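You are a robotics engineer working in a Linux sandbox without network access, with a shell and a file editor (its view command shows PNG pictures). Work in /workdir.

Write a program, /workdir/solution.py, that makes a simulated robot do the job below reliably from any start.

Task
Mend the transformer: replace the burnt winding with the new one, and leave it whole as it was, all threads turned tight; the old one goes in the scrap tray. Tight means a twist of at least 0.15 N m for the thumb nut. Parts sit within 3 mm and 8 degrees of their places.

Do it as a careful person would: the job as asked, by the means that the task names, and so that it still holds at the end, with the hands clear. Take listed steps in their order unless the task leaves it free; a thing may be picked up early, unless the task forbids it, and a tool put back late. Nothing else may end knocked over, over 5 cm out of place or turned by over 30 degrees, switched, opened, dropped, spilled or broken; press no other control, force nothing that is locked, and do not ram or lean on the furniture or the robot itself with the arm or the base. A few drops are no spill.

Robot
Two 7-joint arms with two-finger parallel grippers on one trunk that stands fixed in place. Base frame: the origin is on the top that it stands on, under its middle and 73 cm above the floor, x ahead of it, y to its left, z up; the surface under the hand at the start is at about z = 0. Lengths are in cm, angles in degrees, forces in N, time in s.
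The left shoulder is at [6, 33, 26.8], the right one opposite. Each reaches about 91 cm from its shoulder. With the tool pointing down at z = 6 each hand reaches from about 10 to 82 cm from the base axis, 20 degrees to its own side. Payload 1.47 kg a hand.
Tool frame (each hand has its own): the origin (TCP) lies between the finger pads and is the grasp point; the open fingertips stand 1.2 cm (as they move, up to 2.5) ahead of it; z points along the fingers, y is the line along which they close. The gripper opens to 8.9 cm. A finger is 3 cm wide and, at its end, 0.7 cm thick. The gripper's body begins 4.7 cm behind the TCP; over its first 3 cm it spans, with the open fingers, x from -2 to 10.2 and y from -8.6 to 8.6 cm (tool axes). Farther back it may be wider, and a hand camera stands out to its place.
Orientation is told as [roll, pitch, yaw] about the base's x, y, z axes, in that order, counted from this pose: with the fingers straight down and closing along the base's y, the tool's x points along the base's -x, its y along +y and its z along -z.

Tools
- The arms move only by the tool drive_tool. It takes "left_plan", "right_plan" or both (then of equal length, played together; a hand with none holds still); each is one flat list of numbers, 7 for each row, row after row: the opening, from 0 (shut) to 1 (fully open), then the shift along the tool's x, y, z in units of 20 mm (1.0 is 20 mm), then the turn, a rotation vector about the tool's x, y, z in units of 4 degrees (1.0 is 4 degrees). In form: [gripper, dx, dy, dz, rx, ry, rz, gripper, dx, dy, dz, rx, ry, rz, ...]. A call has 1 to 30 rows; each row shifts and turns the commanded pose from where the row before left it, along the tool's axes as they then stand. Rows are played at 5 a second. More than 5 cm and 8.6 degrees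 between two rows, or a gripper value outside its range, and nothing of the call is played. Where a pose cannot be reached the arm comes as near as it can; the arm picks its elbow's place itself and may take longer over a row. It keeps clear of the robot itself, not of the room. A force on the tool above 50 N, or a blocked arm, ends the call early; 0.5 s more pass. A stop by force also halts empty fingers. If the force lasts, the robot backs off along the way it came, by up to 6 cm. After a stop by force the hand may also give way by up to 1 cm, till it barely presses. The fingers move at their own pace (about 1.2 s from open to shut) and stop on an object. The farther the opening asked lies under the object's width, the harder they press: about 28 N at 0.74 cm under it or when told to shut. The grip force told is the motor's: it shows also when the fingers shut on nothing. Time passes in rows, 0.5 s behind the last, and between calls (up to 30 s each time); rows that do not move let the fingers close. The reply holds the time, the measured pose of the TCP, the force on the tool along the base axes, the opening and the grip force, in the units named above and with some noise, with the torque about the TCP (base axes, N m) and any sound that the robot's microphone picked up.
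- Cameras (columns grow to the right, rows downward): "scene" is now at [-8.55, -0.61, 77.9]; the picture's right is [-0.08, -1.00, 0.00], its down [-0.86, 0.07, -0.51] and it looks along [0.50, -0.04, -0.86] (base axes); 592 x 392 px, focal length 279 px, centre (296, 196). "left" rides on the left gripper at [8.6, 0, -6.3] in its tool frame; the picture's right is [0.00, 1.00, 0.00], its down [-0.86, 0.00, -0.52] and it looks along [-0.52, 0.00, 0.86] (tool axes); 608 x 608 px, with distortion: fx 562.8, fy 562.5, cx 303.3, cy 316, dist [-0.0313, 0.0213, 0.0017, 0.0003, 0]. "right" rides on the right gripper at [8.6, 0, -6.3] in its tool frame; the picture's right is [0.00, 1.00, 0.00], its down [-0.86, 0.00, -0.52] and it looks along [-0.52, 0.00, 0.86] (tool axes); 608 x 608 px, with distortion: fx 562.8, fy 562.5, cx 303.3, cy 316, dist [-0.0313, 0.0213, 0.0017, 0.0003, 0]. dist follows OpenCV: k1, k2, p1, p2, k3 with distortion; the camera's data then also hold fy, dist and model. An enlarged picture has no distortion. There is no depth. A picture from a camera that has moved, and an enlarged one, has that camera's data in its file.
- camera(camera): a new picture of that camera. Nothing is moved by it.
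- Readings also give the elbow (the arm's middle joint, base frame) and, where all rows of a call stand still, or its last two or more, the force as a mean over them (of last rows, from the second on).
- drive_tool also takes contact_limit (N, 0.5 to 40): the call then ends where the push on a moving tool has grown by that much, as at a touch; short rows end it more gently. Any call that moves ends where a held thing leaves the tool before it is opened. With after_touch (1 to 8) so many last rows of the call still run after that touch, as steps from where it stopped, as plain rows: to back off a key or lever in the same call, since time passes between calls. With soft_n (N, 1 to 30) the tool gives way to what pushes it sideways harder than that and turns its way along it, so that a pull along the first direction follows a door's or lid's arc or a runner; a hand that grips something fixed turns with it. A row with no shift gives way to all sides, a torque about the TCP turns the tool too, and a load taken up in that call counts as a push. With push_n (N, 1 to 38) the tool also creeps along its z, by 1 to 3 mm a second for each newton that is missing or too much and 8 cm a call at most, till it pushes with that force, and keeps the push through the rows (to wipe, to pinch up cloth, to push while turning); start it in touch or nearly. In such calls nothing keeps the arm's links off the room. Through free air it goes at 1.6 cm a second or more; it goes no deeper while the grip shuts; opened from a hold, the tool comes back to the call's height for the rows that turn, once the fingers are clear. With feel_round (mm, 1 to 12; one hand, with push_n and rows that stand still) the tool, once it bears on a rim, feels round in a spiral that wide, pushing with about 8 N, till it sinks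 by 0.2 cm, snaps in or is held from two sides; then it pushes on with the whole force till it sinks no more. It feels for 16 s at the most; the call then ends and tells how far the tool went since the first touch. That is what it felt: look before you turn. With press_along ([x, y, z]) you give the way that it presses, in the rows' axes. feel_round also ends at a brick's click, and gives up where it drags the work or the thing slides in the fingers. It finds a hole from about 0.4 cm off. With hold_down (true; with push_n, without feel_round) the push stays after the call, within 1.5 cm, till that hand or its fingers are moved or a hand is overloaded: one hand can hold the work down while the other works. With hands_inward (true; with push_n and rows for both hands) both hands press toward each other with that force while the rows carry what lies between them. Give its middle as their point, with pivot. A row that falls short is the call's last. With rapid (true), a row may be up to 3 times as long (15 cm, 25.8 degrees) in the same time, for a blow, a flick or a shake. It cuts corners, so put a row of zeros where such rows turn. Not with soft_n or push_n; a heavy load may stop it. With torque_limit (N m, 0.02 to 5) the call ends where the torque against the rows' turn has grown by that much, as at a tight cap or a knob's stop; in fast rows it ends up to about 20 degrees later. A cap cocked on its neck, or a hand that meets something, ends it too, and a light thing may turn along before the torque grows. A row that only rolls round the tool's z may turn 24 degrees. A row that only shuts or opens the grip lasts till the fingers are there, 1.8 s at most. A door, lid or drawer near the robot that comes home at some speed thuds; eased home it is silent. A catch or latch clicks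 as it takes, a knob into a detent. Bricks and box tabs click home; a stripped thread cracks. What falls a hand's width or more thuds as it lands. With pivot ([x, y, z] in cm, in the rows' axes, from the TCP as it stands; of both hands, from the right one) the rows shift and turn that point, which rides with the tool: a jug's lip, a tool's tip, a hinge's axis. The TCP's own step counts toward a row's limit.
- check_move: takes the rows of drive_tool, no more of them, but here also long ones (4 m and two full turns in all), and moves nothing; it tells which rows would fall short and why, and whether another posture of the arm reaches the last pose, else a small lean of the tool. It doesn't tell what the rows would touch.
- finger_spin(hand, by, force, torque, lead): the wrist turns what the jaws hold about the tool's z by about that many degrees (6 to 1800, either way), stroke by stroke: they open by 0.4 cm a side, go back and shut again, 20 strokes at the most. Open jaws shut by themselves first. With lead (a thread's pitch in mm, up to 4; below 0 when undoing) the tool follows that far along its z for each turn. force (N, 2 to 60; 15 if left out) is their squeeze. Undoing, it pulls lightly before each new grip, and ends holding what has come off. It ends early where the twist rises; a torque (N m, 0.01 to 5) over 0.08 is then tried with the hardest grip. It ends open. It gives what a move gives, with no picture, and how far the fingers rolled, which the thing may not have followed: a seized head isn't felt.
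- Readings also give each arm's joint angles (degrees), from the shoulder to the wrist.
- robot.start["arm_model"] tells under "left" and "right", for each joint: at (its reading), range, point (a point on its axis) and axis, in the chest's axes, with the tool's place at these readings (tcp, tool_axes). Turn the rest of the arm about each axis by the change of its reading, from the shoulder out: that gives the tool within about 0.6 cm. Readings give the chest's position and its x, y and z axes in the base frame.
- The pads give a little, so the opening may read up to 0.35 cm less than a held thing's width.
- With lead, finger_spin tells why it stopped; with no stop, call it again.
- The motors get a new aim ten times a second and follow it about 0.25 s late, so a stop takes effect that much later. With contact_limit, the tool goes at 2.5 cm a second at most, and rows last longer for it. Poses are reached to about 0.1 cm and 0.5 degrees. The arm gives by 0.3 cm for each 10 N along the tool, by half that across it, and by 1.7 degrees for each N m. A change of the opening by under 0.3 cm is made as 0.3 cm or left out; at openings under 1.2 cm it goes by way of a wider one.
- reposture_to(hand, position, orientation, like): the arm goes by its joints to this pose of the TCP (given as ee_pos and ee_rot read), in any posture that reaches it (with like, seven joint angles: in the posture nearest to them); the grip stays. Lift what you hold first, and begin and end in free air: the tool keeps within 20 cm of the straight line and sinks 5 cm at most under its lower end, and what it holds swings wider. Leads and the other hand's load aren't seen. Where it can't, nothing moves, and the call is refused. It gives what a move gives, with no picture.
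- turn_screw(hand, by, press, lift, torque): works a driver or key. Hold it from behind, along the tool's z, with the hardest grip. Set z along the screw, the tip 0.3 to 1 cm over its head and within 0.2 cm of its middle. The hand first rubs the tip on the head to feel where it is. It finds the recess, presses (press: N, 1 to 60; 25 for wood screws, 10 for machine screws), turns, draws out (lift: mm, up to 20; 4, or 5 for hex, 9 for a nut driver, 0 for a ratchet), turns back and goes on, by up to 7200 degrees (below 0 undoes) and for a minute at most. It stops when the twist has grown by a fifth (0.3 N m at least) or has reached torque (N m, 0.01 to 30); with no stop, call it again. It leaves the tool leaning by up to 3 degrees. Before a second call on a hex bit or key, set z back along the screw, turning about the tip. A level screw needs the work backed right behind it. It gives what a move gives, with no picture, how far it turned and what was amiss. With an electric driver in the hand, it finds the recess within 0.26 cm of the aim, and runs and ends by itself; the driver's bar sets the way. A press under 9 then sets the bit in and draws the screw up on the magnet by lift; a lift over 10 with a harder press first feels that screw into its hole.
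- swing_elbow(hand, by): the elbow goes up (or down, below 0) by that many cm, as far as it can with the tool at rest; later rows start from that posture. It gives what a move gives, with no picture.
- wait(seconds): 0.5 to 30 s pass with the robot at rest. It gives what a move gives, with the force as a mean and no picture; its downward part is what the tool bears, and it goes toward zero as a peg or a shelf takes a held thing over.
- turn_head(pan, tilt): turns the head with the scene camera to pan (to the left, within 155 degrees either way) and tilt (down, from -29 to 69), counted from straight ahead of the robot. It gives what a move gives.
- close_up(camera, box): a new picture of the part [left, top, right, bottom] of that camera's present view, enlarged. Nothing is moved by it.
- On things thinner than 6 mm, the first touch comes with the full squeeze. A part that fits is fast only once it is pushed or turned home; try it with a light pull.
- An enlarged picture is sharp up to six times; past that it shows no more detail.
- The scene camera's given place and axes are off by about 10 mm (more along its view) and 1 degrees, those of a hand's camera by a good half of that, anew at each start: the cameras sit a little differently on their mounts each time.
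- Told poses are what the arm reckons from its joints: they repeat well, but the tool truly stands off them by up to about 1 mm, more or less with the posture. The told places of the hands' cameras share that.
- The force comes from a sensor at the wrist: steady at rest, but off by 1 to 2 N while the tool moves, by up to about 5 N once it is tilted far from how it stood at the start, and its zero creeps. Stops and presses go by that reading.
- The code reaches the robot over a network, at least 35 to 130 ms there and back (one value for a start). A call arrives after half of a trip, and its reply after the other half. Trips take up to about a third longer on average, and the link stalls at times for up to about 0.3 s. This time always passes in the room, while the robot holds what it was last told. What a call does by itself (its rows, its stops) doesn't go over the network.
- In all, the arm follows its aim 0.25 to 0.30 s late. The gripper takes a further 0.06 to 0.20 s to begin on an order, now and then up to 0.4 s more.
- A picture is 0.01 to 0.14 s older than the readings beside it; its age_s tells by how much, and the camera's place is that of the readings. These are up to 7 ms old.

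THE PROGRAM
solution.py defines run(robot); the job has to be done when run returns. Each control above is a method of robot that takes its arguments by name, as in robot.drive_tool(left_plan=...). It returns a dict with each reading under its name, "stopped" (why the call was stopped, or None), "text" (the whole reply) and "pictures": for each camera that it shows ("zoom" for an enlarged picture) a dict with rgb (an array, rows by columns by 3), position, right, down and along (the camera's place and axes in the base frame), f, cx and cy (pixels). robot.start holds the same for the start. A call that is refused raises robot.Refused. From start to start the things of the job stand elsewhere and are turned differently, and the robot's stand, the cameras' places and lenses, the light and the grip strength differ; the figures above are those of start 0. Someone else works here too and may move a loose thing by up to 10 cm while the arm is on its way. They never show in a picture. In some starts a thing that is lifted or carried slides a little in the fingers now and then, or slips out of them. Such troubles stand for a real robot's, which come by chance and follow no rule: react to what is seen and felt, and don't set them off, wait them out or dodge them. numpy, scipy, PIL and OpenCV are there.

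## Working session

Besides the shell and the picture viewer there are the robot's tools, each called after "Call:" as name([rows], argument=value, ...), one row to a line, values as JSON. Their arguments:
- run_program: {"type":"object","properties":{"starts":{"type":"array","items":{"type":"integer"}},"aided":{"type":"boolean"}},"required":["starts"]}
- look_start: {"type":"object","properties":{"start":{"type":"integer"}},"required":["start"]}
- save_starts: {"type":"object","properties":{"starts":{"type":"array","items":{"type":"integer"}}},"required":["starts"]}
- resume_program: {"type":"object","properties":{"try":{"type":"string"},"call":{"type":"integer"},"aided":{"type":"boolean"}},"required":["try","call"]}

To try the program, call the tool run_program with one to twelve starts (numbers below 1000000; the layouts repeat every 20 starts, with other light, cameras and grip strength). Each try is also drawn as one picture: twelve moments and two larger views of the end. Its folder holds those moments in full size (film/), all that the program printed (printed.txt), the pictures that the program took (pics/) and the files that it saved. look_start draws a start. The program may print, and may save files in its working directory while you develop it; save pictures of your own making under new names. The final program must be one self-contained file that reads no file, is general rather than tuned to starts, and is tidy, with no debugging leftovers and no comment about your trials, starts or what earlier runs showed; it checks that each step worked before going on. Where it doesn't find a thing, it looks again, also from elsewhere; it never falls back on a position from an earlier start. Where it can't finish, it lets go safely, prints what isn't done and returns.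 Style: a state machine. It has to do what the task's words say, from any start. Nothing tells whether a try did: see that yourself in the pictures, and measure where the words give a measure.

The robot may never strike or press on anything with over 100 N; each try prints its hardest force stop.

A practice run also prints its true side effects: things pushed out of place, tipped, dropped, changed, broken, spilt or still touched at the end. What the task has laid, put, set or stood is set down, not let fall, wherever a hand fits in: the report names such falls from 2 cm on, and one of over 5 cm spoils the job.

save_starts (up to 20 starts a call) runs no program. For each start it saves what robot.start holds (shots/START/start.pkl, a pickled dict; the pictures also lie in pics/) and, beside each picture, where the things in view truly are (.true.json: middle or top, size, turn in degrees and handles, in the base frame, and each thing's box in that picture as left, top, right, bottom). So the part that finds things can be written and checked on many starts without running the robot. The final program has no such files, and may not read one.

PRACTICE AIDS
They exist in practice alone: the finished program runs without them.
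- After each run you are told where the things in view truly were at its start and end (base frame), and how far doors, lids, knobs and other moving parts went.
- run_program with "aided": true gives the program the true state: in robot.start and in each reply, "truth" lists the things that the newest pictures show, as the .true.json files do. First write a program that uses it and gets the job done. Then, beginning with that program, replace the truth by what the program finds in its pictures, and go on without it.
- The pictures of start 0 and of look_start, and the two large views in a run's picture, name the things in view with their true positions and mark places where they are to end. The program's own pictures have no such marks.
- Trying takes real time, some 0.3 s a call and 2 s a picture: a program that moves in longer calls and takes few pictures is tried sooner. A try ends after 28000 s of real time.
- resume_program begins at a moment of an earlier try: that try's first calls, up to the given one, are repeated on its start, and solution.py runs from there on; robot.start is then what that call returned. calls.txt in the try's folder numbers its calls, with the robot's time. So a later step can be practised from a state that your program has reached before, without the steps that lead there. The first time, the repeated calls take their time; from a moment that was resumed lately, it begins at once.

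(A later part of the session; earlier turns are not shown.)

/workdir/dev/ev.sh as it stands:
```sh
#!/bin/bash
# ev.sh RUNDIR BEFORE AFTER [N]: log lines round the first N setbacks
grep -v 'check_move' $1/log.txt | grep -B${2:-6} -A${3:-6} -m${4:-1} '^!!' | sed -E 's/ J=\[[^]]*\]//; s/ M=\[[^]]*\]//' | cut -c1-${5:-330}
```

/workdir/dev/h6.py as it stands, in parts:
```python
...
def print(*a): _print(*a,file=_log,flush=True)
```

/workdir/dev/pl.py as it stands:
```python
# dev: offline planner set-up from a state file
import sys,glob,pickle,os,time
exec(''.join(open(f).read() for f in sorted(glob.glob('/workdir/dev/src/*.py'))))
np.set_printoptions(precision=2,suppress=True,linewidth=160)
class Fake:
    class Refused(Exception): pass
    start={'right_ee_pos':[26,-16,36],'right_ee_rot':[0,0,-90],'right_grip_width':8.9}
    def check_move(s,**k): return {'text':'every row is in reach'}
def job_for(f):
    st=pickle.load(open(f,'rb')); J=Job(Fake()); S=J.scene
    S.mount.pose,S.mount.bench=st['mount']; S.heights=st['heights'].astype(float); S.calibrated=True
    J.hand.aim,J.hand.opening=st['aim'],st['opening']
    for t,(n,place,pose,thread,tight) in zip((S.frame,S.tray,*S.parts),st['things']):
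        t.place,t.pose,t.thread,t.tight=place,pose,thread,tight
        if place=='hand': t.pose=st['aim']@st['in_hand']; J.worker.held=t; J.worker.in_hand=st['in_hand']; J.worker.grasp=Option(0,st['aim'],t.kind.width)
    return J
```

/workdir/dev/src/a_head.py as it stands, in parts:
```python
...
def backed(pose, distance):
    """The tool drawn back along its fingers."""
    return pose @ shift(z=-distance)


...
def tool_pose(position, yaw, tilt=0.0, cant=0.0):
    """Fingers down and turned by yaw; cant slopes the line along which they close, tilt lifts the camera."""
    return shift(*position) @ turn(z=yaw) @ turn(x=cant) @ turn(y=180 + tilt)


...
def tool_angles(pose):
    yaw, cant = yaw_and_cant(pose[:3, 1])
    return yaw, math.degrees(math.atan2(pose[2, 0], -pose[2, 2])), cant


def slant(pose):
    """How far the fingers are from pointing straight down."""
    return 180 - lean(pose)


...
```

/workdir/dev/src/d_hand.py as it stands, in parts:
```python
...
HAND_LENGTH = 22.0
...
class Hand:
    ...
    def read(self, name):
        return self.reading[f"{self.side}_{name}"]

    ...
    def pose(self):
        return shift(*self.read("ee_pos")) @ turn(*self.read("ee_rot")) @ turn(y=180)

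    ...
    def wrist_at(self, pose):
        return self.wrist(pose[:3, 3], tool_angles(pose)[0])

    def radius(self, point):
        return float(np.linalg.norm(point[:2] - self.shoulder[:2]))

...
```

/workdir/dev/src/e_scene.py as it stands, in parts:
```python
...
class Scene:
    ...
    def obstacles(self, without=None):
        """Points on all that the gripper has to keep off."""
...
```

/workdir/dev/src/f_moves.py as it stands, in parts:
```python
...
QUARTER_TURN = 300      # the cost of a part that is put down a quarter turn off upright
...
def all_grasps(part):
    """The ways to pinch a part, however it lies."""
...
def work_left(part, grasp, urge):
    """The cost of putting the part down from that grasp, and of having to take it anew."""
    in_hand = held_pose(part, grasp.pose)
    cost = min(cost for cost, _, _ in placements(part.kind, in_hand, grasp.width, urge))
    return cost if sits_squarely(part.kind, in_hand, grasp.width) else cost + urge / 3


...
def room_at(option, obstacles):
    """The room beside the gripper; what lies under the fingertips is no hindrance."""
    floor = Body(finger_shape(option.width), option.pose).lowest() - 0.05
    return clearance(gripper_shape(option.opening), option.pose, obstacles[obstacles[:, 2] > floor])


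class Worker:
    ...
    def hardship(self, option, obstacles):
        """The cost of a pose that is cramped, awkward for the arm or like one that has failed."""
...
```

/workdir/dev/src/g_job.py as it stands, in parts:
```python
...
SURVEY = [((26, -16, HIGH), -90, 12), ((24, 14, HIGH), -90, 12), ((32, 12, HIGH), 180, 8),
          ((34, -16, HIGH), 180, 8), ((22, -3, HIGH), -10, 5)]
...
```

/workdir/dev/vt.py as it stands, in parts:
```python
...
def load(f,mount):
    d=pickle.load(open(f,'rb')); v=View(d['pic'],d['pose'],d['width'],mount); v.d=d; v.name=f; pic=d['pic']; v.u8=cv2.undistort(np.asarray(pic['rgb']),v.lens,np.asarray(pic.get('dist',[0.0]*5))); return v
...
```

```bash
cd /workdir; dev/ev.sh runs/037_start96 6 3 9 260 | grep -B8 -A3 'steps farther' | head -40; grep -n 'REFUSED' runs/037_start96/log.txt | head; grep -n -B6 REFUSED runs/037_start96/log.txt | cut -c1-330 | head -30
```

```text
664:558 drive_tool REFUSED row 16 steps farther than a row can; nothing moved
669:561 drive_tool REFUSED row 16 steps farther than a row can; nothing moved
674:564 drive_tool REFUSED row 16 steps farther than a row can; nothing moved
679:567 drive_tool REFUSED row 16 steps farther than a row can; nothing moved
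684:570 drive_tool REFUSED row 16 steps farther than a row can; nothing moved
689:573 drive_tool REFUSED row 16 steps farther than a row can; nothing moved
694:576 drive_tool REFUSED row 16 steps farther than a row can; nothing moved
658-553 D {right: 2} t=1094.7 p=[26.05,-16.0,36.5] r=[-0.3,11.9,-90.0] F=[-0.9,-0.3,0.4] M=[0.0,-0.09,-0.02] w=8.89 g=0.1 J=[32,-47,-1,135,10,87,-58] 
659-554 D {right: 1} t=1095.6 p=[26.03,-15.99,37.01] r=[-0.2,11.9,-90.0] F=[-0.8,-0.4,0.5] M=[0.02,-0.08,-0.02] w=8.89 g=0.1 J=[32,-47,-1,134,10,87,-58] 
660-555 D {right: 1} t=1096.5 p=[26.02,-15.99,36.98] r=[-0.2,11.9,-90.0] F=[-0.9,-0.4,0.4] M=[0.03,-0.09,-0.02] w=8.89 g=0.0 J=[32,-47,-1,134,10,87,-58] 
661-556 reposture_to {hand: right, position: [26.0, -16.0, 36.0], orientation: [0.0, 12.000000000000004, -90.0], like: [40.36453657309736, 0.0, 0.0, 95.0, 0.0, 90.0, -49.635463426902675]} t=1097.4 p=[26.04,-15.99,36.02] r=[-0.2,11.9,-90.0] F=[-0.8,-0.3,0.5] M=[0.01,-0.08,-0.01] w=8.89 g=0.0 J=[32,-48,-1,136,10,86,-59] 
662-== search first thumb nut call=556 real=755
663-557 check_move {right: 30}  every row is in reach
664:558 drive_tool REFUSED row 16 steps farther than a row can; nothing moved
665-== recover first thumb nut call=558 real=755
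666-559 D {right: 2} t=1098.8 p=[26.03,-15.99,36.48] r=[-0.3,11.9,-90.0] F=[-0.8,-0.4,0.5] M=[0.03,-0.09,-0.02] w=8.89 g=0.0 J=[32,-47,-1,135,10,87,-58] 
667-== search first thumb nut call=559 real=756
668-560 check_move {right: 30}  every row is in reach
669:561 drive_tool REFUSED row 16 steps farther than a row can; nothing moved
670-== recover first thumb nut call=561 real=756
671-562 D {right: 2} t=1100.2 p=[26.01,-16.01,37.0] r=[-0.2,11.9,-90.0] F=[-0.8,-0.5,0.4] M=[0.04,-0.08,-0.02] w=8.89 g=0.0 J=[32,-47,-1,134,10,87,-58] 
672-== search first thumb nut call=562 real=756
673-563 check_move {right: 30}  every row is in reach
674:564 drive_tool REFUSED row 16 steps farther than a row can; nothing moved
675-== recover first thumb nut call=564 real=756
676-565 D {right: 2} t=1101.6 p=[26.02,-16.01,37.45] r=[-0.3,11.9,-90.0] F=[-0.9,-0.2,0.5] M=[0.0,-0.1,-0.02] w=8.89 g=0.1 J=[32,-47,-1,133,10,88,-58] 
677-== search first thumb nut call=565 real=757
678-566 check_move {right: 30}  every row is in reach
679:567 drive_tool REFUSED row 16 steps farther than a row can; nothing moved
680-== recover first thumb nut call=567 real=757
681-568 D {right: 2} t=1103.0 p=[26.01,-16.02,38.0] r=[-0.2,11.9,-90.0] F=[-0.7,-0.4,0.5] M=[0.02,-0.08,-0.02] w=8.89 g=0.0 J=[32,-47,-1,132,10,89,-58] 
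682-== search first thumb nut call=568 real=757
683-569 check_move {right: 30}  every row is in reach
684:570 drive_tool REFUSED row 16 steps farther than a row can; nothing moved
685-== recover first thumb nut call=570 real=758
686-571 D {right: 2} t=1104.4 p=[25.99,-16.02,38.49] r=[-0.2,11.9,-90.0] F=[-0.9,-0.3,0.3] M=[0.02,-0.1,-0.02] w=8.89 g=0.1 J=[32,-46,-1,131,10,89,-58] 
687-== search first thumb nut call=571 real=758
```

```bash
cd /workdir; python3 - <<'E'
import json,glob,numpy as np
for s in range(20):
    T={}
    for f in glob.glob(f'shots/{s}/**/*.true.json',recursive=True):
        d=json.load(open(f))
        d=d if isinstance(d,list) else d.get('things',d)
        for t in d: T[t['name']]=t
    out=f'{s:2d} '
    for n in ('transformer frame','new winding','scrap tray'):
        t=T.get(n)
        if t:
            c=np.array(t.get('centre',t.get('middle',t.get('top'))))
            out+=f"{n[:8]} ({c[0]:5.1f},{c[1]:5.1f}) r={np.hypot(c[0]-6,c[1]+33):4.1f} | "
        else: out+=f'{n[:8]} ?                    | '
    print(out)
E
grep -n '^==\|^!!\|# best\|^@@\|# cand\|# grip' runs/037_start99/log.txt | cut -c1-250 | sed -n '1,140p'
```

```text
 0 transfor ?                    | new wind ( 15.6,-15.8) r=19.7 | scrap tr ?                    | 
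 1 transfor ( 30.8,  3.0) r=43.7 | new wind ( 26.9, 16.8) r=54.0 | scrap tr ( 29.0,-17.7) r=27.6 | 
 2 transfor ( 30.8, 18.0) r=56.7 | new wind ( 36.3,  2.3) r=46.5 | scrap tr ( 19.5,-13.0) r=24.1 | 
 3 transfor ( 30.8,  8.0) r=47.9 | new wind ( 38.4, -9.3) r=40.1 | scrap tr ( 14.7, -1.9) r=32.3 | 
 4 transfor ( 30.8,  3.0) r=43.7 | new wind ( 11.7, -2.1) r=31.4 | scrap tr ( 37.0,-15.1) r=35.8 | 
 5 transfor ( 30.8,  8.0) r=47.9 | new wind ( 19.2, 11.0) r=45.9 | scrap tr ( 23.4,-13.1) r=26.4 | 
 6 transfor ( 25.8, 13.0) r=50.1 | new wind ( 19.4, -5.6) r=30.5 | scrap tr ( 23.2,-16.6) r=23.8 | 
 7 transfor ( 15.8, -7.0) r=27.8 | new wind ( -0.7,-15.0) r=19.2 | scrap tr ( 24.0,-38.7) r=18.9 | 
 8 transfor ( 30.8,  8.0) r=47.9 | new wind ( 12.9, -1.8) r=32.0 | scrap tr ( 33.8,-15.6) r=32.8 | 
 9 transfor ( 30.8, -2.0) r=39.7 | new wind ( 29.9,-20.3) r=27.1 | scrap tr ( 33.1,-31.6) r=27.1 | 
10 transfor ( 25.8,  3.0) r=41.1 | new wind ( 10.6,-11.9) r=21.6 | scrap tr ( 28.3,-16.6) r=27.7 | 
11 transfor ( 30.8,  8.0) r=47.9 | new wind ( 28.0,-10.9) r=31.2 | scrap tr ( 13.7, -9.5) r=24.7 | 
12 transfor ( 25.8,  8.0) r=45.5 | new wind ( 19.5, -6.1) r=30.1 | scrap tr ( 19.1,-18.8) r=19.3 | 
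13 transfor ( 25.8, -7.0) r=32.7 | new wind ( 28.4, 11.2) r=49.6 | scrap tr ( 21.4,-30.7) r=15.6 | 
14 transfor ( 20.8, 18.0) r=53.1 | new wind (  6.5, 11.6) r=44.6 | scrap tr ?                    | 
15 transfor ( 25.8,  3.0) r=41.1 | new wind ( 11.3,-16.0) r=17.8 | scrap tr ( 27.1,-21.2) r=24.2 | 
16 transfor ( 30.8, -7.0) r=35.9 | new wind ( 37.1,-23.1) r=32.6 | scrap tr ( 19.5,-27.1) r=14.7 | 
17 transfor ( 20.8, -2.0) r=34.4 | new wind (  4.7,-13.1) r=19.9 | scrap tr ( 25.9,-23.5) r=22.1 | 
18 transfor ( 25.8, 13.0) r=50.1 | new wind ( 29.6, -4.3) r=37.2 | scrap tr ( 29.0,-20.7) r=26.1 | 
19 transfor ( 20.8,  3.0) r=38.9 | new wind ( 25.3,-15.1) r=26.3 | scrap tr ?                    | 
1:== stow  call=0 real=0
9:== survey  call=7 real=4
25:   # candidates transformer 9.7s [0.83, 0.83, 0.83, 0.77, 0.77, 0.77] ['transformer mid=[20.66,2.51,3.51] yaw=-89.2 lean=0.4 TRUE [20.8, 3.0, 5.3] yaw=-90.0 tilt=0 err=[-0.14,-0.49,-1.79]']
26:== calibrate  call=22 real=40
40:== search scrap tray call=34 real=61
41:   # candidates scrap tray 3.6s [0.7, 0.7, 0.69, 0.69, 0.68, 0.67] ['scrap tray mid=[5.78,-16.56,1.30] yaw=46.6 lean=0.3 TRUE [5.8, -16.4, 1.3] yaw=47.0 tilt=0 err=[-0.02,-0.16,-0.00]']
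55:   # candidates scrap tray 1.1s [0.83, 0.52] ['scrap tray mid=[5.75,-16.54,1.29] yaw=46.6 lean=0.5 TRUE [5.8, -16.4, 1.3] yaw=47.0 tilt=0 err=[-0.05,-0.14,-0.01]']
56:== search new winding call=46 real=84
57:   # candidates new winding 1.0s [0.87, 0.86, 0.36, 0.34] ['new winding mid=[25.30,-15.20,1.70] yaw=178.6 lean=0.0 TRUE [25.3, -15.1, 1.7] yaw=-50.0 tilt=0 err=[0.00,-0.10,0.00]']
71:   # candidates new winding 1.1s [0.83, 0.83, 0.33, 0.32] ['new winding mid=[25.30,-15.20,1.70] yaw=-159.5 lean=0.0 TRUE [25.3, -15.1, 1.7] yaw=-50.0 tilt=0 err=[0.00,-0.10,0.00]']
72:== unscrew second thumb nut call=58 real=101
94:   # best 0.0s [20.76,8.89,12.41] [115.60,-0.00,0.00] w 2.55 play 1.3 cost 0 wrist 135 room 1.63
151:== set_down second thumb nut call=132 real=162
153:   # best 0.4s [21.00,19.00,2.79] [-104.94,-0.15,-0.01] w 2.55 play 1.3 cost 26 wrist -1 room 2.00
154:@@ drop ('second thumb nut', False)
159:!! setback the second thumb nut slipped out
160:== recover second thumb nut call=137 real=168
163:== search second thumb nut call=139 real=169
177:   # candidates second thumb nut 21.1s [0.81, 0.8, 0.8, 0.8, 0.8, 0.8] ['second thumb nut mid=[17.16,16.93,0.70] yaw=109.3 lean=180.0 TRUE [17.1, 17.0, 0.7] yaw=71.0 tilt=180 err=[0.06,-0.07,0.00]']
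178:== pick second thumb nut call=151 real=207
183:   # best 2.3s [17.16,16.93,2.64] [-55.67,-0.00,0.00] w 2.55 play 1.3 cost 26 wrist -47 room 2.00
187:!! setback the second thumb nut is not where it was
188:== recover second thumb nut call=157 real=221
190:== search second thumb nut call=158 real=221
204:   # candidates second thumb nut 22.4s [0.81, 0.81, 0.81, 0.81, 0.81, 0.81] ['second thumb nut mid=[25.33,19.82,0.70] yaw=-169.1 lean=180.0 TRUE [25.4, 19.9, 0.7] yaw=65.0 tilt=180 err=[-0.07,-0.08,0.00]']
218:   # candidates second thumb nut 19.7s [0.79, 0.79, 0.78, 0.78, 0.78, 0.78] ['second thumb nut mid=[25.35,19.83,0.70] yaw=167.2 lean=180.0 TRUE [25.4, 19.9, 0.7] yaw=65.0 tilt=180 err=[-0.05,-0.07,0.00]']
219:== pick second thumb nut call=182 real=310
224:   # best 1.7s [25.35,19.83,2.64] [-102.82,-0.00,0.00] w 2.55 play 1.3 cost 26 wrist -7 room 2.00
233:== set_down second thumb nut call=193 real=325
236:   # best 1.8s [25.00,27.00,2.64] [-149.87,0.11,-0.03] w 2.55 play 1.3 cost 649 wrist 42 room 2.00
239:   # grip True [0.73, 0.77] in_hand [-0.10,0.05,1.32] tilt [-0.91,-0.00] second thumb nut mid=[24.90,26.96,5.24] yaw=-59.6 lean=179.4 TRUE [25.0, 27.1, 5.2] yaw=18.0 tilt=179 err=[-0.10,-0.14,0.04]
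245:== search second thumb nut call=201 real=335
259:   # candidates second thumb nut 16.5s [0.79, 0.79, 0.78, 0.78, 0.78, 0.78] ['second thumb nut mid=[25.03,27.09,0.70] yaw=-159.8 lean=180.0 TRUE [25.1, 27.1, 0.7] yaw=18.0 tilt=180 err=[-0.07,-0.01,0.00]']
260:== pick second thumb nut call=213 real=379
265:   # best 1.6s [25.03,27.09,2.64] [-69.79,-0.00,0.00] w 2.55 play 1.3 cost 26 wrist -38 room 2.00
274:== set_down second thumb nut call=224 real=392
277:   # best 2.3s [23.00,25.00,2.64] [-149.89,0.13,0.02] w 2.55 play 1.3 cost 659 wrist 44 room 2.00
280:   # grip True [0.7, 0.72] in_hand [0.03,0.06,1.25] tilt [-0.81,-0.16] second thumb nut mid=[22.99,24.95,5.29] yaw=-60.0 lean=179.2 TRUE [23.0, 25.1, 5.3] yaw=-62.0 tilt=180 err=[-0.01,-0.15,-0.01]
286:== search second thumb nut call=232 real=401
300:   # candidates second thumb nut 19.4s [0.79, 0.79, 0.79, 0.78, 0.78, 0.78] ['second thumb nut mid=[23.01,25.10,0.70] yaw=-157.1 lean=180.0']
301:== pick second thumb nut call=244 real=431
306:   # best 1.6s [23.01,25.10,2.64] [-67.07,-0.00,0.00] w 2.55 play 1.3 cost 26 wrist -39 room 2.00
315:== set_down second thumb nut call=255 real=443
320:   # best 3.7s [23.00,25.00,2.64] [-149.87,0.12,0.04] w 2.55 play 1.3 cost 679 wrist 44 room 2.00
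323:   # grip True [0.72, 0.76] in_hand [0.06,0.04,1.20] tilt [-0.93,0.05] second thumb nut mid=[23.09,24.96,5.26] yaw=-60.1 lean=179.1 TRUE [23.1, 25.0, 5.2] yaw=-145.0 tilt=180 err=[-0.01,-0.04,0.06]
329:== search second thumb nut call=265 real=456
343:   # candidates second thumb nut 23.1s [0.8, 0.8, 0.8, 0.8, 0.8, 0.79] ['second thumb nut mid=[22.97,25.03,0.70] yaw=-154.9 lean=180.0']
344:== pick second thumb nut call=277 real=506
349:   # best 2.0s [22.97,25.03,2.64] [-64.87,-0.00,0.00] w 2.55 play 1.3 cost 26 wrist -41 room 2.00
358:== set_down second thumb nut call=288 real=525
366:   # best 7.0s [23.00,27.00,2.64] [-149.86,0.09,0.04] w 2.55 play 1.3 cost 707 wrist 44 room 2.00
369:   # grip True [0.71, 0.73] in_hand [0.00,0.05,1.26] tilt [-0.76,-0.08] second thumb nut mid=[23.06,26.95,5.21] yaw=-59.7 lean=179.3 TRUE [23.1, 27.0, 5.2] yaw=131.0 tilt=180 err=[-0.04,-0.05,0.01]
375:== search second thumb nut call=301 real=544
389:   # candidates second thumb nut 18.5s [0.79, 0.79, 0.79, 0.79, 0.79, 0.79] ['second thumb nut mid=[22.98,27.02,0.70] yaw=151.6 lean=180.0']
390:== pick second thumb nut call=313 real=575
395:   # best 1.6s [22.98,27.02,2.64] [-58.36,-0.00,0.00] w 2.55 play 1.3 cost 26 wrist -47 room 2.00
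404:== set_down second thumb nut call=324 real=589
408:   # best 6.3s [33.00,29.00,2.64] [-134.87,0.07,0.01] w 2.55 play 1.3 cost 683 wrist 21 room 2.00
411:   # grip True [0.72, 0.77] in_hand [-0.06,0.02,1.28] tilt [-0.58,0.11] second thumb nut mid=[32.98,28.90,5.24] yaw=-44.7 lean=179.6 TRUE [33.0, 29.0, 5.2] yaw=56.0 tilt=180 err=[-0.02,-0.10,0.04]
417:== search second thumb nut call=333 real=603
431:   # candidates second thumb nut 15.9s [0.79, 0.79, 0.79, 0.79, 0.79, 0.79] ['second thumb nut mid=[33.01,29.03,0.70] yaw=88.1 lean=180.0 TRUE [33.0, 29.1, 0.7] yaw=56.0 tilt=180 err=[0.01,-0.07,0.00]']
432:== pick second thumb nut call=345 real=634
438:   # best 1.8s [33.01,29.03,2.64] [-76.90,-0.00,0.00] w 2.55 play 1.3 cost 26 wrist -37 room 2.00
447:== set_down second thumb nut call=357 real=649
458:   # best 9.1s [33.00,31.00,2.64] [-134.92,0.12,0.06] w 2.55 play 1.3 cost 695 wrist 22 room 2.00
461:   # grip True [0.72, 0.79] in_hand [-0.16,0.05,1.35] tilt [-0.26,-0.14] second thumb nut mid=[32.96,30.87,5.11] yaw=-44.8 lean=179.9 TRUE [33.0, 31.0, 5.1] yaw=-1.0 tilt=180 err=[-0.04,-0.13,0.01]
467:== search second thumb nut call=373 real=671
481:   # candidates second thumb nut 16.4s [0.79, 0.79, 0.79, 0.79, 0.79, 0.79] ['second thumb nut mid=[33.06,31.12,0.70] yaw=140.2 lean=180.0 TRUE [33.1, 31.2, 0.7] yaw=-1.0 tilt=180 err=[-0.04,-0.08,0.00]']
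482:== pick second thumb nut call=385 real=701
487:   # best 1.6s [32.27,30.18,2.65] [-129.76,60.00,0.00] w 2.55 play 1.3 cost 112 wrist 17 room 2.00
493:!! setback the hand met something
494:== recover second thumb nut call=393 real=714
497:== pick second thumb nut call=395 real=715
502:   # best 1.4s [32.18,30.00,2.66] [-128.59,60.00,-0.00] w 2.55 play 1.3 cost 123 wrist 16 room 2.00
508:!! setback the hand met something
509:== recover second thumb nut call=403 real=724
512:== pick second thumb nut call=405 real=724
517:   # best 1.1s [32.23,30.03,2.62] [-127.32,60.00,0.01] w 2.55 play 1.3 cost 123 wrist 15 room 1.95
523:!! setback the hand met something
524:== recover second thumb nut call=413 real=733
527:== pick second thumb nut call=415 real=734
534:   # best 1.5s [33.06,31.11,2.63] [-96.28,-0.00,0.00] w 2.55 play 1.3 cost 36 wrist -17 room 2.00
543:== set_down second thumb nut call=428 real=748
549:   # best 8.6s [22.99,27.00,2.77] [-149.96,0.16,0.02] w 2.55 play 1.3 cost 728 wrist 44 room 2.00
552:   # grip True [0.73, 0.75] in_hand [0.04,0.05,1.32] tilt [-1.05,0.28] second thumb nut mid=[23.10,26.93,5.33] yaw=-59.5 lean=179.0 TRUE [23.2, 27.0, 5.3] yaw=-56.0 tilt=180 err=[-0.10,-0.07,0.03]
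558:== search second thumb nut call=439 real=767
572:   # candidates second thumb nut 24.5s [0.78, 0.78, 0.78, 0.78, 0.78, 0.78] ['second thumb nut mid=[23.03,27.05,0.70] yaw=162.7 lean=180.0']
573:== pick second thumb nut call=451 real=803
578:   # best 1.9s [23.03,27.05,2.64] [-62.30,-0.00,0.00] w 2.55 play 1.3 cost 26 wrist -44 room 2.00
587:== set_down second thumb nut call=462 real=818
598:   # best 10.6s [25.00,27.00,2.64] [-149.96,0.09,0.01] w 2.55 play 1.3 cost 749 wrist 42 room 2.00
601:   # grip True [0.73, 0.77] in_hand [0.06,0.07,1.31] tilt [-1.68,0.06] second thumb nut mid=[25.05,26.99,5.20] yaw=-59.5 lean=178.2 TRUE [25.1, 27.1, 5.2] yaw=-143.0 tilt=180 err=[-0.05,-0.11,0.00]
607:== search second thumb nut call=478 real=842
621:   # candidates second thumb nut 21.9s [0.79, 0.79, 0.78, 0.78, 0.78, 0.78] ['second thumb nut mid=[25.01,26.99,0.70] yaw=-165.4 lean=180.0 TRUE [25.0, 27.1, 0.7] yaw=-144.0 tilt=180 err=[0.01,-0.11,0.00]']
622:== pick second thumb nut call=490 real=873
627:   # best 1.8s [25.01,26.99,2.64] [-75.44,-0.00,0.00] w 2.55 play 1.3 cost 26 wrist -32 room 2.00
636:== set_down second thumb nut call=501 real=888
650:   # best 9.6s [39.00,-33.00,2.64] [150.04,0.13,0.05] w 2.55 play 1.3 cost 701 wrist 30 room 0.25
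654:   # grip True [0.75, 0.76] in_hand [0.03,0.07,1.34] tilt [-0.49,-0.13] second thumb nut mid=[38.95,-33.06,5.22] yaw=-120.0 lean=179.6 TRUE [39.0, -33.0, 5.2] yaw=81.0 tilt=180 err=[-0.05,-0.06,0.02]
660:== search second thumb nut call=521 real=913
673:   # candidates second thumb nut 18.5s [0.8, 0.8, 0.8, 0.8, 0.79, 0.79] ['second thumb nut mid=[39.01,-32.96,0.70] yaw=154.2 lean=180.0 TRUE [39.0, -32.9, 0.7] yaw=81.0 tilt=180 err=[0.01,-0.06,0.00]']
674:== pick second thumb nut call=533 real=940
680:   # best 1.9s [39.01,-32.96,2.64] [-145.83,-0.00,-0.00] w 2.55 play 1.3 cost 26 wrist -34 room 2.00
689:== set_down second thumb nut call=545 real=955
692:   # best 0.7s [45.00,-41.00,2.64] [135.04,0.00,-0.05] w 2.55 play 1.3 cost 672 wrist 33 room 2.00
695:   # grip True [0.75, 0.77] in_hand [0.11,0.07,1.22] tilt [-0.37,-0.07] second thumb nut mid=[44.99,-41.19,5.30] yaw=-135.0 lean=179.8 TRUE [45.0, -41.1, 5.3] yaw=1.0 tilt=180 err=[-0.01,-0.09,0.00]
701:== search second thumb nut call=553 real=963
714:   # candidates second thumb nut 11.1s [0.79, 0.79, 0.79, 0.79, 0.79, 0.79] ['second thumb nut mid=[45.01,-40.98,0.70] yaw=96.3 lean=180.0 TRUE [45.0, -40.9, 0.7] yaw=1.0 tilt=180 err=[0.01,-0.08,0.00]']
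715:== pick second thumb nut call=565 real=983
721:   # best 1.9s [45.01,-40.98,2.64] [-173.73,-0.00,0.00] w 2.55 play 1.3 cost 26 wrist -18 room 2.00
730:== set_down second thumb nut call=577 real=996
733:   # best 0.5s [50.99,-35.00,2.64] [165.04,0.19,-0.02] w 2.55 play 1.3 cost 669 wrist 12 room 2.00
736:   # grip True [0.74, 0.74] in_hand [0.05,0.07,1.24] tilt [-1.26,-0.05] second thumb nut mid=[51.05,-35.12,5.31] yaw=-105.1 lean=178.9 TRUE [51.1, -35.0, 5.3] yaw=-21.0 tilt=180 err=[-0.05,-0.12,0.01]
742:== search second thumb nut call=585 real=1002
755:   # candidates second thumb nut 14.3s [0.79, 0.78, 0.78, 0.78, 0.78, 0.78] ['second thumb nut mid=[50.94,-35.04,0.70] yaw=46.3 lean=180.0']
756:== pick second thumb nut call=597 real=1026
761:   # best 1.8s [50.94,-35.04,2.64] [-133.73,-0.00,0.00] w 2.55 play 1.3 cost 26 wrist -49 room 2.00
770:== set_down second thumb nut call=608 real=1039
773:   # best 0.5s [51.00,-45.00,2.64] [165.04,0.10,0.00] w 2.55 play 1.3 cost 668 wrist 0 room 1.66
776:   # grip True [0.78, 0.77] in_hand [0.13,0.08,1.20] tilt [-1.19,0.02] second thumb nut mid=[51.07,-45.15,5.33] yaw=-104.7 lean=178.8 TRUE [51.1, -45.1, 5.3] yaw=-82.0 tilt=180 err=[-0.03,-0.05,0.03]
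782:== search second thumb nut call=616 real=1046
795:   # candidates second thumb nut 11.9s [0.8, 0.8, 0.8, 0.8, 0.8, 0.8] ['second thumb nut mid=[51.04,-45.04,0.70] yaw=28.4 lean=180.0']
796:== give_up second thumb nut call=628 real=1066
797:== finish second thumb nut call=628 real=1066
```

```bash
cd /workdir; sed -n '260,273p;482,533p' runs/037_start99/log.txt | sed -E 's/ M=\[[^]]*\]//; s/like: \[[^]]*\]//' | cut -c1-330; ls runs/037_start99/s*pick*
```

```text
== pick second thumb nut call=213 real=379
214 D {right: 1} t=429.3 p=[21.74,25.11,36.92] r=[0.2,8.1,17.4] F=[0.1,0.4,-0.1] w=8.88 g=0.0 J=[65,50,36,19,-21,117,-117] 
215 D {right: 8} t=431.9 p=[13.93,-4.08,37.03] r=[0.4,8.0,17.4] F=[0.4,0.4,0.2] w=8.88 g=0.0 J=[29,-35,27,120,20,99,-145] 
216 reposture_to {hand: right, position: [26.0, -16.0, 36.0], orientation: [0.0, 12.000000000000004, -90.0], } t=434.3 p=[25.96,-15.97,35.96] r=[0.1,12.1,-90.0] F=[0.0,1.1,0.0] w=8.88 g=0.0 J=[32,-48,-1,136,10,86,-59] 
217 check_move {right: 23}  every row is in reach
   # best 1.6s [25.03,27.09,2.64] [-69.79,-0.00,0.00] w 2.55 play 1.3 cost 26 wrist -38 room 2.00
218 D {right: 21} t=441.6 p=[24.99,27.02,7.14] r=[-0.3,-0.2,-69.6] F=[0.2,0.6,0.0] w=3.89 g=0.1 J=[57,43,20,84,-16,56,-29] 
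219 camera v038_pick
   # confirm True [0.72] second thumb nut mid=[25.06,27.02,0.74] yaw=-157.2 lean=179.9 TRUE [25.1, 27.1, 0.7] yaw=18.0 tilt=180 err=[-0.04,-0.08,0.04]
220 D {right: 2} t=442.8 p=[24.96,27.01,7.26] r=[-0.3,-0.2,-69.6] F=[0.2,0.5,0.1] w=3.89 g=0.1 J=[57,43,20,84,-16,56,-29] 
221 D {right: 10, contact_limit: 6} t=445.4 p=[25.08,26.98,2.66] r=[0.2,-0.1,-70.1] F=[0.0,0.5,0.4] w=3.89 g=0.0 J=[58,47,19,86,-18,51,-27] 
222 D {right: 1} t=446.5 p=[25.09,26.98,2.67] r=[0.2,-0.1,-70.1] F=[0.4,0.5,0.6] w=2.59 g=27.8 J=[58,47,19,86,-18,51,-27] 
223 D {right: 13, contact_limit: 7} t=449.7 p=[25.11,27.0,7.64] r=[0.2,-0.1,-70.1] F=[0.2,0.3,-0.2] w=2.59 g=27.6 J=[57,42,20,85,-16,56,-28] 
224 D {right: 2} t=450.7 p=[25.11,26.97,8.09] r=[0.2,-0.1,-70.1] F=[0.5,0.5,-0.2] w=2.59 g=27.8 J=[57,42,20,85,-16,57,-28] 
== pick second thumb nut call=385 real=701
386 D {right: 1} t=824.9 p=[27.17,23.41,36.87] r=[-0.1,7.7,11.9] F=[0.6,0.2,0.1] w=8.84 g=0.0 J=[61,48,24,24,-12,114,-118] 
387 D {right: 8} t=827.4 p=[16.58,-4.9,37.09] r=[0.1,8.1,12.0] F=[0.4,0.4,0.3] w=8.84 g=0.0 J=[38,-32,18,120,15,96,-138] 
388 reposture_to {hand: right, position: [26.0, -16.0, 36.0], orientation: [0.0, 12.000000000000004, -90.0], } t=829.7 p=[26.02,-16.0,35.97] r=[-0.1,12.1,-90.1] F=[0.3,0.8,0.4] w=8.84 g=0.0 J=[32,-48,-1,136,10,86,-59] 
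389 check_move {right: 22}  every row is in reach
   # best 1.6s [32.27,30.18,2.65] [-129.76,60.00,0.00] w 2.55 play 1.3 cost 112 wrist 17 room 2.00
390 D {right: 20} t=837.4 p=[27.16,23.94,7.18] r=[0.6,60.1,-129.3] F=[-0.3,0.7,1.7] w=3.85 g=0.0 J=[114,49,-37,130,24,-39,24] 
391 camera v068_pick
   # confirm True [0.76] second thumb nut mid=[33.01,31.05,0.64] yaw=141.4 lean=180.0 TRUE [33.1, 31.2, 0.7] yaw=-1.0 tilt=180 err=[-0.09,-0.15,-0.06]
392 D {right: 2} t=838.6 p=[27.16,23.94,7.18] r=[0.6,60.1,-129.2] F=[-0.3,0.7,1.6] w=3.85 g=0.1 J=[114,49,-37,130,24,-39,24] 
393 D {right: 19, contact_limit: 6} t=841.1 p=[28.93,26.63,5.31] r=[-1.1,59.7,-130.5] F=[-0.5,0.7,1.5] w=3.85 g=0.0 J=[109,54,-34,122,22,-38,26] the right forearm leant on something, up to 49 N | hardest press of base, trunk or arm so far: 46 N | stops so far: 1 | stopped in row 10 (right hand): the arm was blocked (forearm on s
!! setback the hand met something
== recover second thumb nut call=393 real=714
394 D {right: 4} t=842.5 p=[25.71,22.62,8.27] r=[-1.0,59.7,-130.4] F=[0.0,0.9,1.6] w=3.85 g=0.2 J=[116,45,-36,134,25,-40,23] the right forearm leant on something, up to 10 N | hardest press of base, trunk or arm so far: 46 N | stops so far: 1
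395 D {right: 2} t=843.5 p=[25.71,22.59,8.77] r=[-1.0,59.7,-130.5] F=[-0.3,0.9,1.4] w=3.89 g=0.1 J=[117,44,-37,134,26,-40,22] hardest press of base, trunk or arm so far: 46 N | stops so far: 1
== pick second thumb nut call=395 real=715
396 D {right: 8} t=845.7 p=[25.66,22.61,37.02] r=[-1.1,59.6,-130.5] F=[-0.3,0.7,1.5] w=3.85 g=0.0 J=[170,35,-100,127,44,6,-6] hardest press of base, trunk or arm so far: 46 N | stops so far: 1
397 D {right: 8} t=847.9 p=[17.16,-1.34,37.1] r=[-1.5,59.5,-130.8] F=[-0.3,0.6,1.6] w=3.85 g=0.0 J=[175,118,-143,161,80,82,-28] right hand out of reach, approached as far as the arm can: row 8 (row 8: joint 1, 2 at its end (1 is at the shoulder); short by 3.5 cm and 0.0 degrees) | hardest press of base, trunk or arm so far: 46 N
398 reposture_to {hand: right, position: [26.0, -16.0, 36.0], orientation: [0.0, 12.000000000000004, -90.0], } t=852.6 p=[25.97,-16.01,36.03] r=[-0.1,11.9,-90.3] F=[0.3,0.5,0.2] w=3.85 g=0.1 J=[32,-48,0,136,10,86,-58] hardest press of base, trunk or arm so far: 46 N | stops so far: 1
399 check_move {right: 22}  every row is in reach
   # best 1.4s [32.18,30.00,2.66] [-128.59,60.00,-0.00] w 2.55 play 1.3 cost 123 wrist 16 room 2.00
400 D {right: 20} t=859.4 p=[27.08,23.75,7.32] r=[0.2,60.1,-128.2] F=[-0.5,0.6,1.6] w=3.85 g=0.0 J=[115,49,-38,131,20,-41,27] hardest press of base, trunk or arm so far: 46 N | stops so far: 1
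401 camera v069_pick
   # confirm True [0.77] second thumb nut mid=[33.04,31.10,0.61] yaw=142.7 lean=180.0 TRUE [33.1, 31.2, 0.7] yaw=-1.0 tilt=180 err=[-0.06,-0.10,-0.09]
402 D {right: 2} t=860.6 p=[27.24,23.65,7.35] r=[0.2,60.1,-127.2] F=[-0.3,0.4,1.5] w=3.85 g=0.2 J=[113,48,-38,131,18,-42,27] hardest press of base, trunk or arm so far: 46 N | stops so far: 1
403 D {right: 19, contact_limit: 6} t=863.0 p=[28.9,26.37,5.91] r=[-0.6,60.3,-127.7] F=[-0.3,0.6,1.5] w=3.85 g=0.0 J=[109,53,-36,124,16,-40,28] the right forearm leant on something, up to 54 N | hardest press of base, trunk or arm so far: 52 N | stops so far: 2 | stopped in row 10 (right hand): the arm was blocked (forearm on so
!! setback the hand met something
== recover second thumb nut call=403 real=724
404 D {right: 4} t=864.3 p=[25.81,22.08,8.72] r=[-0.5,60.2,-127.6] F=[-0.4,0.6,1.4] w=3.85 g=0.0 J=[116,44,-38,136,20,-43,25] the right forearm leant on something, up to 12 N | hardest press of base, trunk or arm so far: 52 N | stops so far: 2
405 D {right: 2} t=865.3 p=[25.83,22.07,9.23] r=[-0.4,60.2,-127.5] F=[-0.3,0.7,1.4] w=3.85 g=0.1 J=[116,43,-38,136,20,-42,25] hardest press of base, trunk or arm so far: 52 N | stops so far: 2
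== pick second thumb nut call=405 real=724
406 D {right: 7} t=867.3 p=[25.74,22.13,36.98] r=[-0.5,60.2,-127.6] F=[-0.1,0.5,1.6] w=3.85 g=0.0 J=[174,30,-102,129,42,3,-8] hardest press of base, trunk or arm so far: 52 N | stops so far: 2
407 D {right: 8} t=869.6 p=[17.18,-1.65,37.13] r=[-0.7,60.1,-127.5] F=[-0.4,0.7,1.6] w=3.85 g=0.0 J=[175,118,-144,162,81,82,-32] right hand out of reach, approached as far as the arm can: row 8 (row 8: joint 1, 2 at its end (1 is at the shoulder); short by 3.3 cm and 0.0 degrees) | hardest press of base, trunk or arm so far: 52 
408 reposture_to {hand: right, position: [26.0, -16.0, 36.0], orientation: [0.0, 12.000000000000004, -90.0], } t=875.8 p=[25.97,-16.02,36.02] r=[-0.2,12.0,-90.2] F=[0.3,0.7,0.4] w=3.85 g=0.1 J=[32,-48,-1,136,10,86,-58] hardest press of base, trunk or arm so far: 52 N | stops so far: 2
409 check_move {right: 21}  every row is in reach
   # best 1.1s [32.23,30.03,2.62] [-127.32,60.00,0.01] w 2.55 play 1.3 cost 123 wrist 15 room 1.95
410 D {right: 19} t=882.4 p=[27.31,23.58,7.26] r=[0.3,59.9,-126.8] F=[-0.5,0.6,1.8] w=3.85 g=0.0 J=[109,46,-32,131,20,-43,22] hardest press of base, trunk or arm so far: 52 N | stops so far: 2
411 camera v070_pick
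   # confirm True [0.76] second thumb nut mid=[33.06,31.11,0.57] yaw=143.7 lean=180.0 TRUE [33.1, 31.2, 0.7] yaw=-1.0 tilt=180 err=[-0.04,-0.09,-0.13]
412 D {right: 2} t=883.7 p=[27.49,23.51,7.26] r=[0.3,59.9,-126.0] F=[-0.3,0.6,1.5] w=3.85 g=0.0 J=[108,46,-32,131,18,-44,22] hardest press of base, trunk or arm so far: 52 N | stops so far: 2
413 D {right: 19, contact_limit: 6} t=885.8 p=[28.82,25.79,6.04] r=[-0.3,60.0,-126.3] F=[-0.3,0.3,1.4] w=3.85 g=0.0 J=[104,50,-31,125,17,-42,23] the right forearm leant on something, up to 55 N | hardest press of base, trunk or arm so far: 53 N | stops so far: 3 | stopped in row 8 (right hand): the arm was blocked (forearm on so
!! setback the hand met something
== recover second thumb nut call=413 real=733
414 D {right: 5} t=887.4 p=[25.8,21.56,9.01] r=[-0.2,60.0,-126.3] F=[-0.2,0.6,1.6] w=3.85 g=0.1 J=[111,41,-32,137,20,-45,20] the right forearm leant on something, up to 13 N | hardest press of base, trunk or arm so far: 53 N | stops so far: 3
415 D {right: 2} t=888.4 p=[25.78,21.54,9.43] r=[-0.2,60.0,-126.3] F=[-0.4,0.7,1.4] w=3.89 g=0.1 J=[111,40,-33,137,21,-44,19] hardest press of base, trunk or arm so far: 53 N | stops so far: 3
== pick second thumb nut call=415 real=734
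416 D {right: 7} t=891.2 p=[25.8,21.55,36.94] r=[-0.2,60.0,-126.3] F=[-0.4,0.6,1.8] w=3.85 g=0.1 J=[173,34,-102,128,59,6,-23] hardest press of base, trunk or arm so far: 53 N | stops so far: 3
417 D {right: 8} t=894.3 p=[17.1,-2.61,37.24] r=[-0.5,59.7,-126.4] F=[-0.6,0.6,1.7] w=3.89 g=0.0 J=[175,117,-147,163,79,83,-33] right hand out of reach, approached as far as the arm can: row 8 (row 8: joint 1, 2 at its end (1 is at the shoulder); short by 2.4 cm and 0.0 degrees) | hardest press of base, trunk or arm so far: 53 N
418 reposture_to {hand: right, position: [26.0, -16.0, 36.0], orientation: [0.0, 12.000000000000004, -90.0], } t=899.6 p=[26.01,-15.99,35.94] r=[-0.1,12.2,-90.1] F=[0.2,0.4,0.3] w=3.85 g=0.0 J=[32,-48,-1,136,10,86,-59] hardest press of base, trunk or arm so far: 53 N | stops so far: 3
419 check_move {right: 24}  right hand would fall short: row 18, 19, 20, 21, 22, 23, 24 (row 18: the arm would meet the other arm; short by 2.0 cm and 0.0 degrees; no clear posture reaches the last pose from here; it does with the tool turned by [7.0, 3.0, 13.0] degrees about the base axes)
420 check_move {right: 30}  right hand would fall short: row 17, 18, 19, 20, 21, 22, 23, 24, 25, 26, 27, 28, 29, 30 (row 17: the arm would meet the other arm; short by 1.1 cm and 3.0 degrees; no clear posture reaches the last pose from here)
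421 check_move {right: 24}  every row is in reach
runs/037_start99/s0151_pick.pkl
runs/037_start99/s0182_pick.pkl
runs/037_start99/s0213_pick.pkl
runs/037_start99/s0244_pick.pkl
runs/037_start99/s0277_pick.pkl
runs/037_start99/s0313_pick.pkl
runs/037_start99/s0345_pick.pkl
runs/037_start99/s0385_pick.pkl
runs/037_start99/s0395_pick.pkl
runs/037_start99/s0405_pick.pkl
runs/037_start99/s0415_pick.pkl
runs/037_start99/s0451_pick.pkl
runs/037_start99/s0490_pick.pkl
runs/037_start99/s0533_pick.pkl
runs/037_start99/s0565_pick.pkl
runs/037_start99/s0597_pick.pkl
```

```bash
cd /workdir; cat > /tmp/q.py <<'E'
exec(open('/workdir/dev/pl.py').read())
import sys
for f in sys.argv[1:]:
    J=job_for(f); S=J.scene; W=J.worker; part=S.parts[-1]
    J.hand.aim=tool_pose(*SURVEY[0])
    obs=S.obstacles(part)
    res=[]
    for g in all_grasps(part):
        wl=work_left(part,g,QUARTER_TURN)
        res.append((g.cost+wl,g.cost,wl,g))
    res.sort(key=lambda r:r[0])
    print(f,len(res),part.pose[:3,3])
    n=0
    for tot,c,wl,g in res:
        h=W.hardship(g,obs)
        if abs(J.hand.wrist_at(g.pose))<70 and n<14:
            n+=1; print('%.0f %.0f %.0f hard %.0f'%(tot,c,wl,h),np.round(tool_angles(g.pose)),'wrist %.0f'%J.hand.wrist_at(g.pose),'room %.2f'%room_at(g,obs), g.play, 'rad %.1f'%J.hand.radius(backed(g.pose,HAND_LENGTH)[:3,3]))
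    print('vertical',[ (round(r[0])) for r in res if slant(r[3].pose)<2][:3])
E
python3 /tmp/q.py runs/037_start99/s0213_pick.pkl runs/037_start99/s0565_pick.pkl
```

```text
runs/037_start99/s0213_pick.pkl 1872 [25.03 27.09  1.4 ]
588 112 475 hard inf [-70.  60.   0.] wrist -38 room -3.04 1.3 rad 48.6
588 112 475 hard inf [-85.  60.  -0.] wrist -23 room -0.51 1.3 rad 45.0
588 112 475 hard inf [-100.   60.   -0.] wrist -8 room -1.92 1.3 rad 43.0
588 112 475 hard inf [-115.   60.   -0.] wrist 7 room -0.90 1.3 rad 43.0
588 112 475 hard inf [-130.   60.   -0.] wrist 23 room -0.30 1.3 rad 44.9
588 112 475 hard inf [-145.   60.   -0.] wrist 38 room -0.23 1.3 rad 48.5
588 112 475 hard inf [-160.   60.   -0.] wrist 53 room -0.58 1.3 rad 53.1
588 112 475 hard inf [-175.   60.   -0.] wrist 68 room -2.33 1.3 rad 58.3
588 112 475 hard inf [-40.  60.   0.] wrist -69 room -3.20 1.3 rad 58.5
588 112 475 hard inf [-55.  60.   0.] wrist -54 room -3.18 1.3 rad 53.3
598 123 475 hard inf [-70.  60.   0.] wrist -39 room -3.17 1.3 rad 48.6
598 123 475 hard inf [-100.   60.   -0.] wrist -8 room -1.92 1.3 rad 42.9
598 123 475 hard inf [-40.  60.   0.] wrist -69 room -3.20 1.3 rad 58.5
598 123 475 hard inf [-55.  60.   0.] wrist -54 room -3.18 1.3 rad 53.2
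vertical [735, 735, 735]
runs/037_start99/s0565_pick.pkl 1872 [ 45.01 -40.98   1.4 ]
588 112 475 hard inf [-174.   60.    0.] wrist -18 room -0.45 1.3 rad 21.4
588 112 475 hard inf [171.  60.  -0.] wrist -3 room -2.12 1.3 rad 19.6
588 112 475 hard inf [156.  60.  -0.] wrist 13 room -1.06 1.3 rad 20.4
588 112 475 hard 11 [141.  60.  -0.] wrist 28 room 2.00 1.3 rad 23.7
588 112 475 hard inf [126.  60.  -0.] wrist 43 room 0.05 1.3 rad 28.3
588 112 475 hard inf [111.  60.  -0.] wrist 59 room -2.22 1.3 rad 33.5
588 112 475 hard inf [-129.   60.    0.] wrist -64 room -3.83 1.3 rad 35.5
588 112 475 hard inf [-144.   60.    0.] wrist -49 room -3.64 1.3 rad 30.2
588 112 475 hard inf [-159.   60.    0.] wrist -34 room -3.31 1.3 rad 25.3
598 123 475 hard inf [-174.   60.    0.] wrist -18 room -0.45 1.3 rad 21.3
598 123 475 hard inf [171.  60.  -0.] wrist -3 room -2.25 1.3 rad 19.5
598 123 475 hard inf [156.  60.  -0.] wrist 13 room -1.06 1.3 rad 20.3
598 123 475 hard inf [-144.   60.    0.] wrist -49 room -3.64 1.3 rad 30.2
598 123 475 hard inf [-159.   60.    0.] wrist -34 room -3.31 1.3 rad 25.2
vertical [735, 735, 735]
```

```bash
cd /workdir; grep -m1 'forearm leant' runs/037_start99/log.txt | cut -c150-900; grep -rn 'leant' runs/0[23]*/log.txt | cut -d: -f1 | sort | uniq -c; cat runs/037_start99/printed.txt | tail -20; cat > /tmp/fk.py <<'E'
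import pickle,numpy as np
from scipy.spatial.transform import Rotation as R
np.set_printoptions(precision=1,suppress=True,linewidth=160)
M=pickle.load(open('/workdir/shots/0/start.pkl','rb'))['arm_model']['right']
def fk(J):
    T=np.eye(4); pts=[]
    js=M['joints'] if isinstance(M,dict) and 'joints' in M else M
    for j,a in zip(js,J):
        p=np.array(j['point'],float); ax=np.array(j['axis'],float)
        pts.append((T[:3,:3]@p+T[:3,3]+[0,0,26.8],T[:3,:3]@ax))
        D=np.eye(4); D[:3,:3]=R.from_rotvec(ax*(a-j['at']),degrees=True).as_matrix(); D[:3,3]=p-D[:3,:3]@p
        T=T@D
    tcp=T[:3,:3]@np.array(M['tcp'])+T[:3,3]+[0,0,26.8]
    axes=T[:3,:3]@np.array(M['tool_axes']).T
    return pts,tcp,axes
if __name__=='__main__':
    print(M)
    for J in ([109,54,-34,122,22,-38,26],[109,53,-36,124,16,-40,28],[104,50,-31,125,17,-42,23],[46,-51,25,181,25,50,-21],[57,43,20,84,-16,56,-29]):
        pts,tcp,axes=fk(J); print(J,'tcp',tcp)
        for k,(p,a) in enumerate(pts): print('  ',k+1,p,'tool frame',axes.T@(p-tcp),'axis',np.round(axes.T@a,2))
E
python3 /tmp/fk.py
```

```text
,122,22,-38,26] the right forearm leant on something, up to 49 N | hardest press of base, trunk or arm so far: 46 N | stops so far: 1 | stopped in row 10 (right hand): the arm was blocked (forearm on something outside); the commanded pose is now the measured one
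      6 runs/037_start99/log.txt
set_down: the second thumb nut slipped out
pick: the second thumb nut is not where it was
pick: the hand met something
pick: the hand met something
pick: the hand met something
Not done: the burnt winding is not in the tray; the new winding is not on the frame; the second thumb nut is not on the frame; the first thumb nut is not known to be tight; the second thumb nut is not known to be tight
{'at': [-96.91, -63.67, 52.08, 113.8, 48.39, 108.92, 132.79], 'range': [[-175.0, 175.0], [-116.0, 118.0], [-175.0, 175.0], [-3.0, 181.0], [-175.0, 175.0], [-95.0, 178.0], [-175.0, 175.0]], 'point': [[6.0, -33.0, 0.0], [6.0, -33.0, 0.0], [9.16, -6.93, 13.0], [13.1, -8.85, 15.89], [38.23, -27.44, 31.89], [38.23, -27.44, 31.89], [43.4, -33.01, 22.19]], 'axis': [[0.0, 0.0, 1.0], [0.9927, -0.1203, 0.0], [0.1078, 0.8897, 0.4436], [0.6522, 0.2734, -0.707], [0.643, -0.6935, 0.3249], [0.7333, 0.6799, 0.0001], [0.0005, -0.0004, -1.0]], 'slides': [False, False, False, False, False, False, False], 'tcp': [43.41, -33.02, 7.21], 'tool_axes': [[-1.0, -0.0007, -0.0005], [-0.0007, 1.0, -0.0004], [0.0005, -0.0004, -1.0]]}Traceback (most recent call last):
  File "/tmp/fk.py", line 19, in <module>
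    pts,tcp,axes=fk(J); print(J,'tcp',tcp)
                 ~~^^^
  File "/tmp/fk.py", line 9, in fk
    p=np.array(j['point'],float); ax=np.array(j['axis'],float)
               ~^^^^^^^^^
TypeError: string indices must be integers, not 'str'
```

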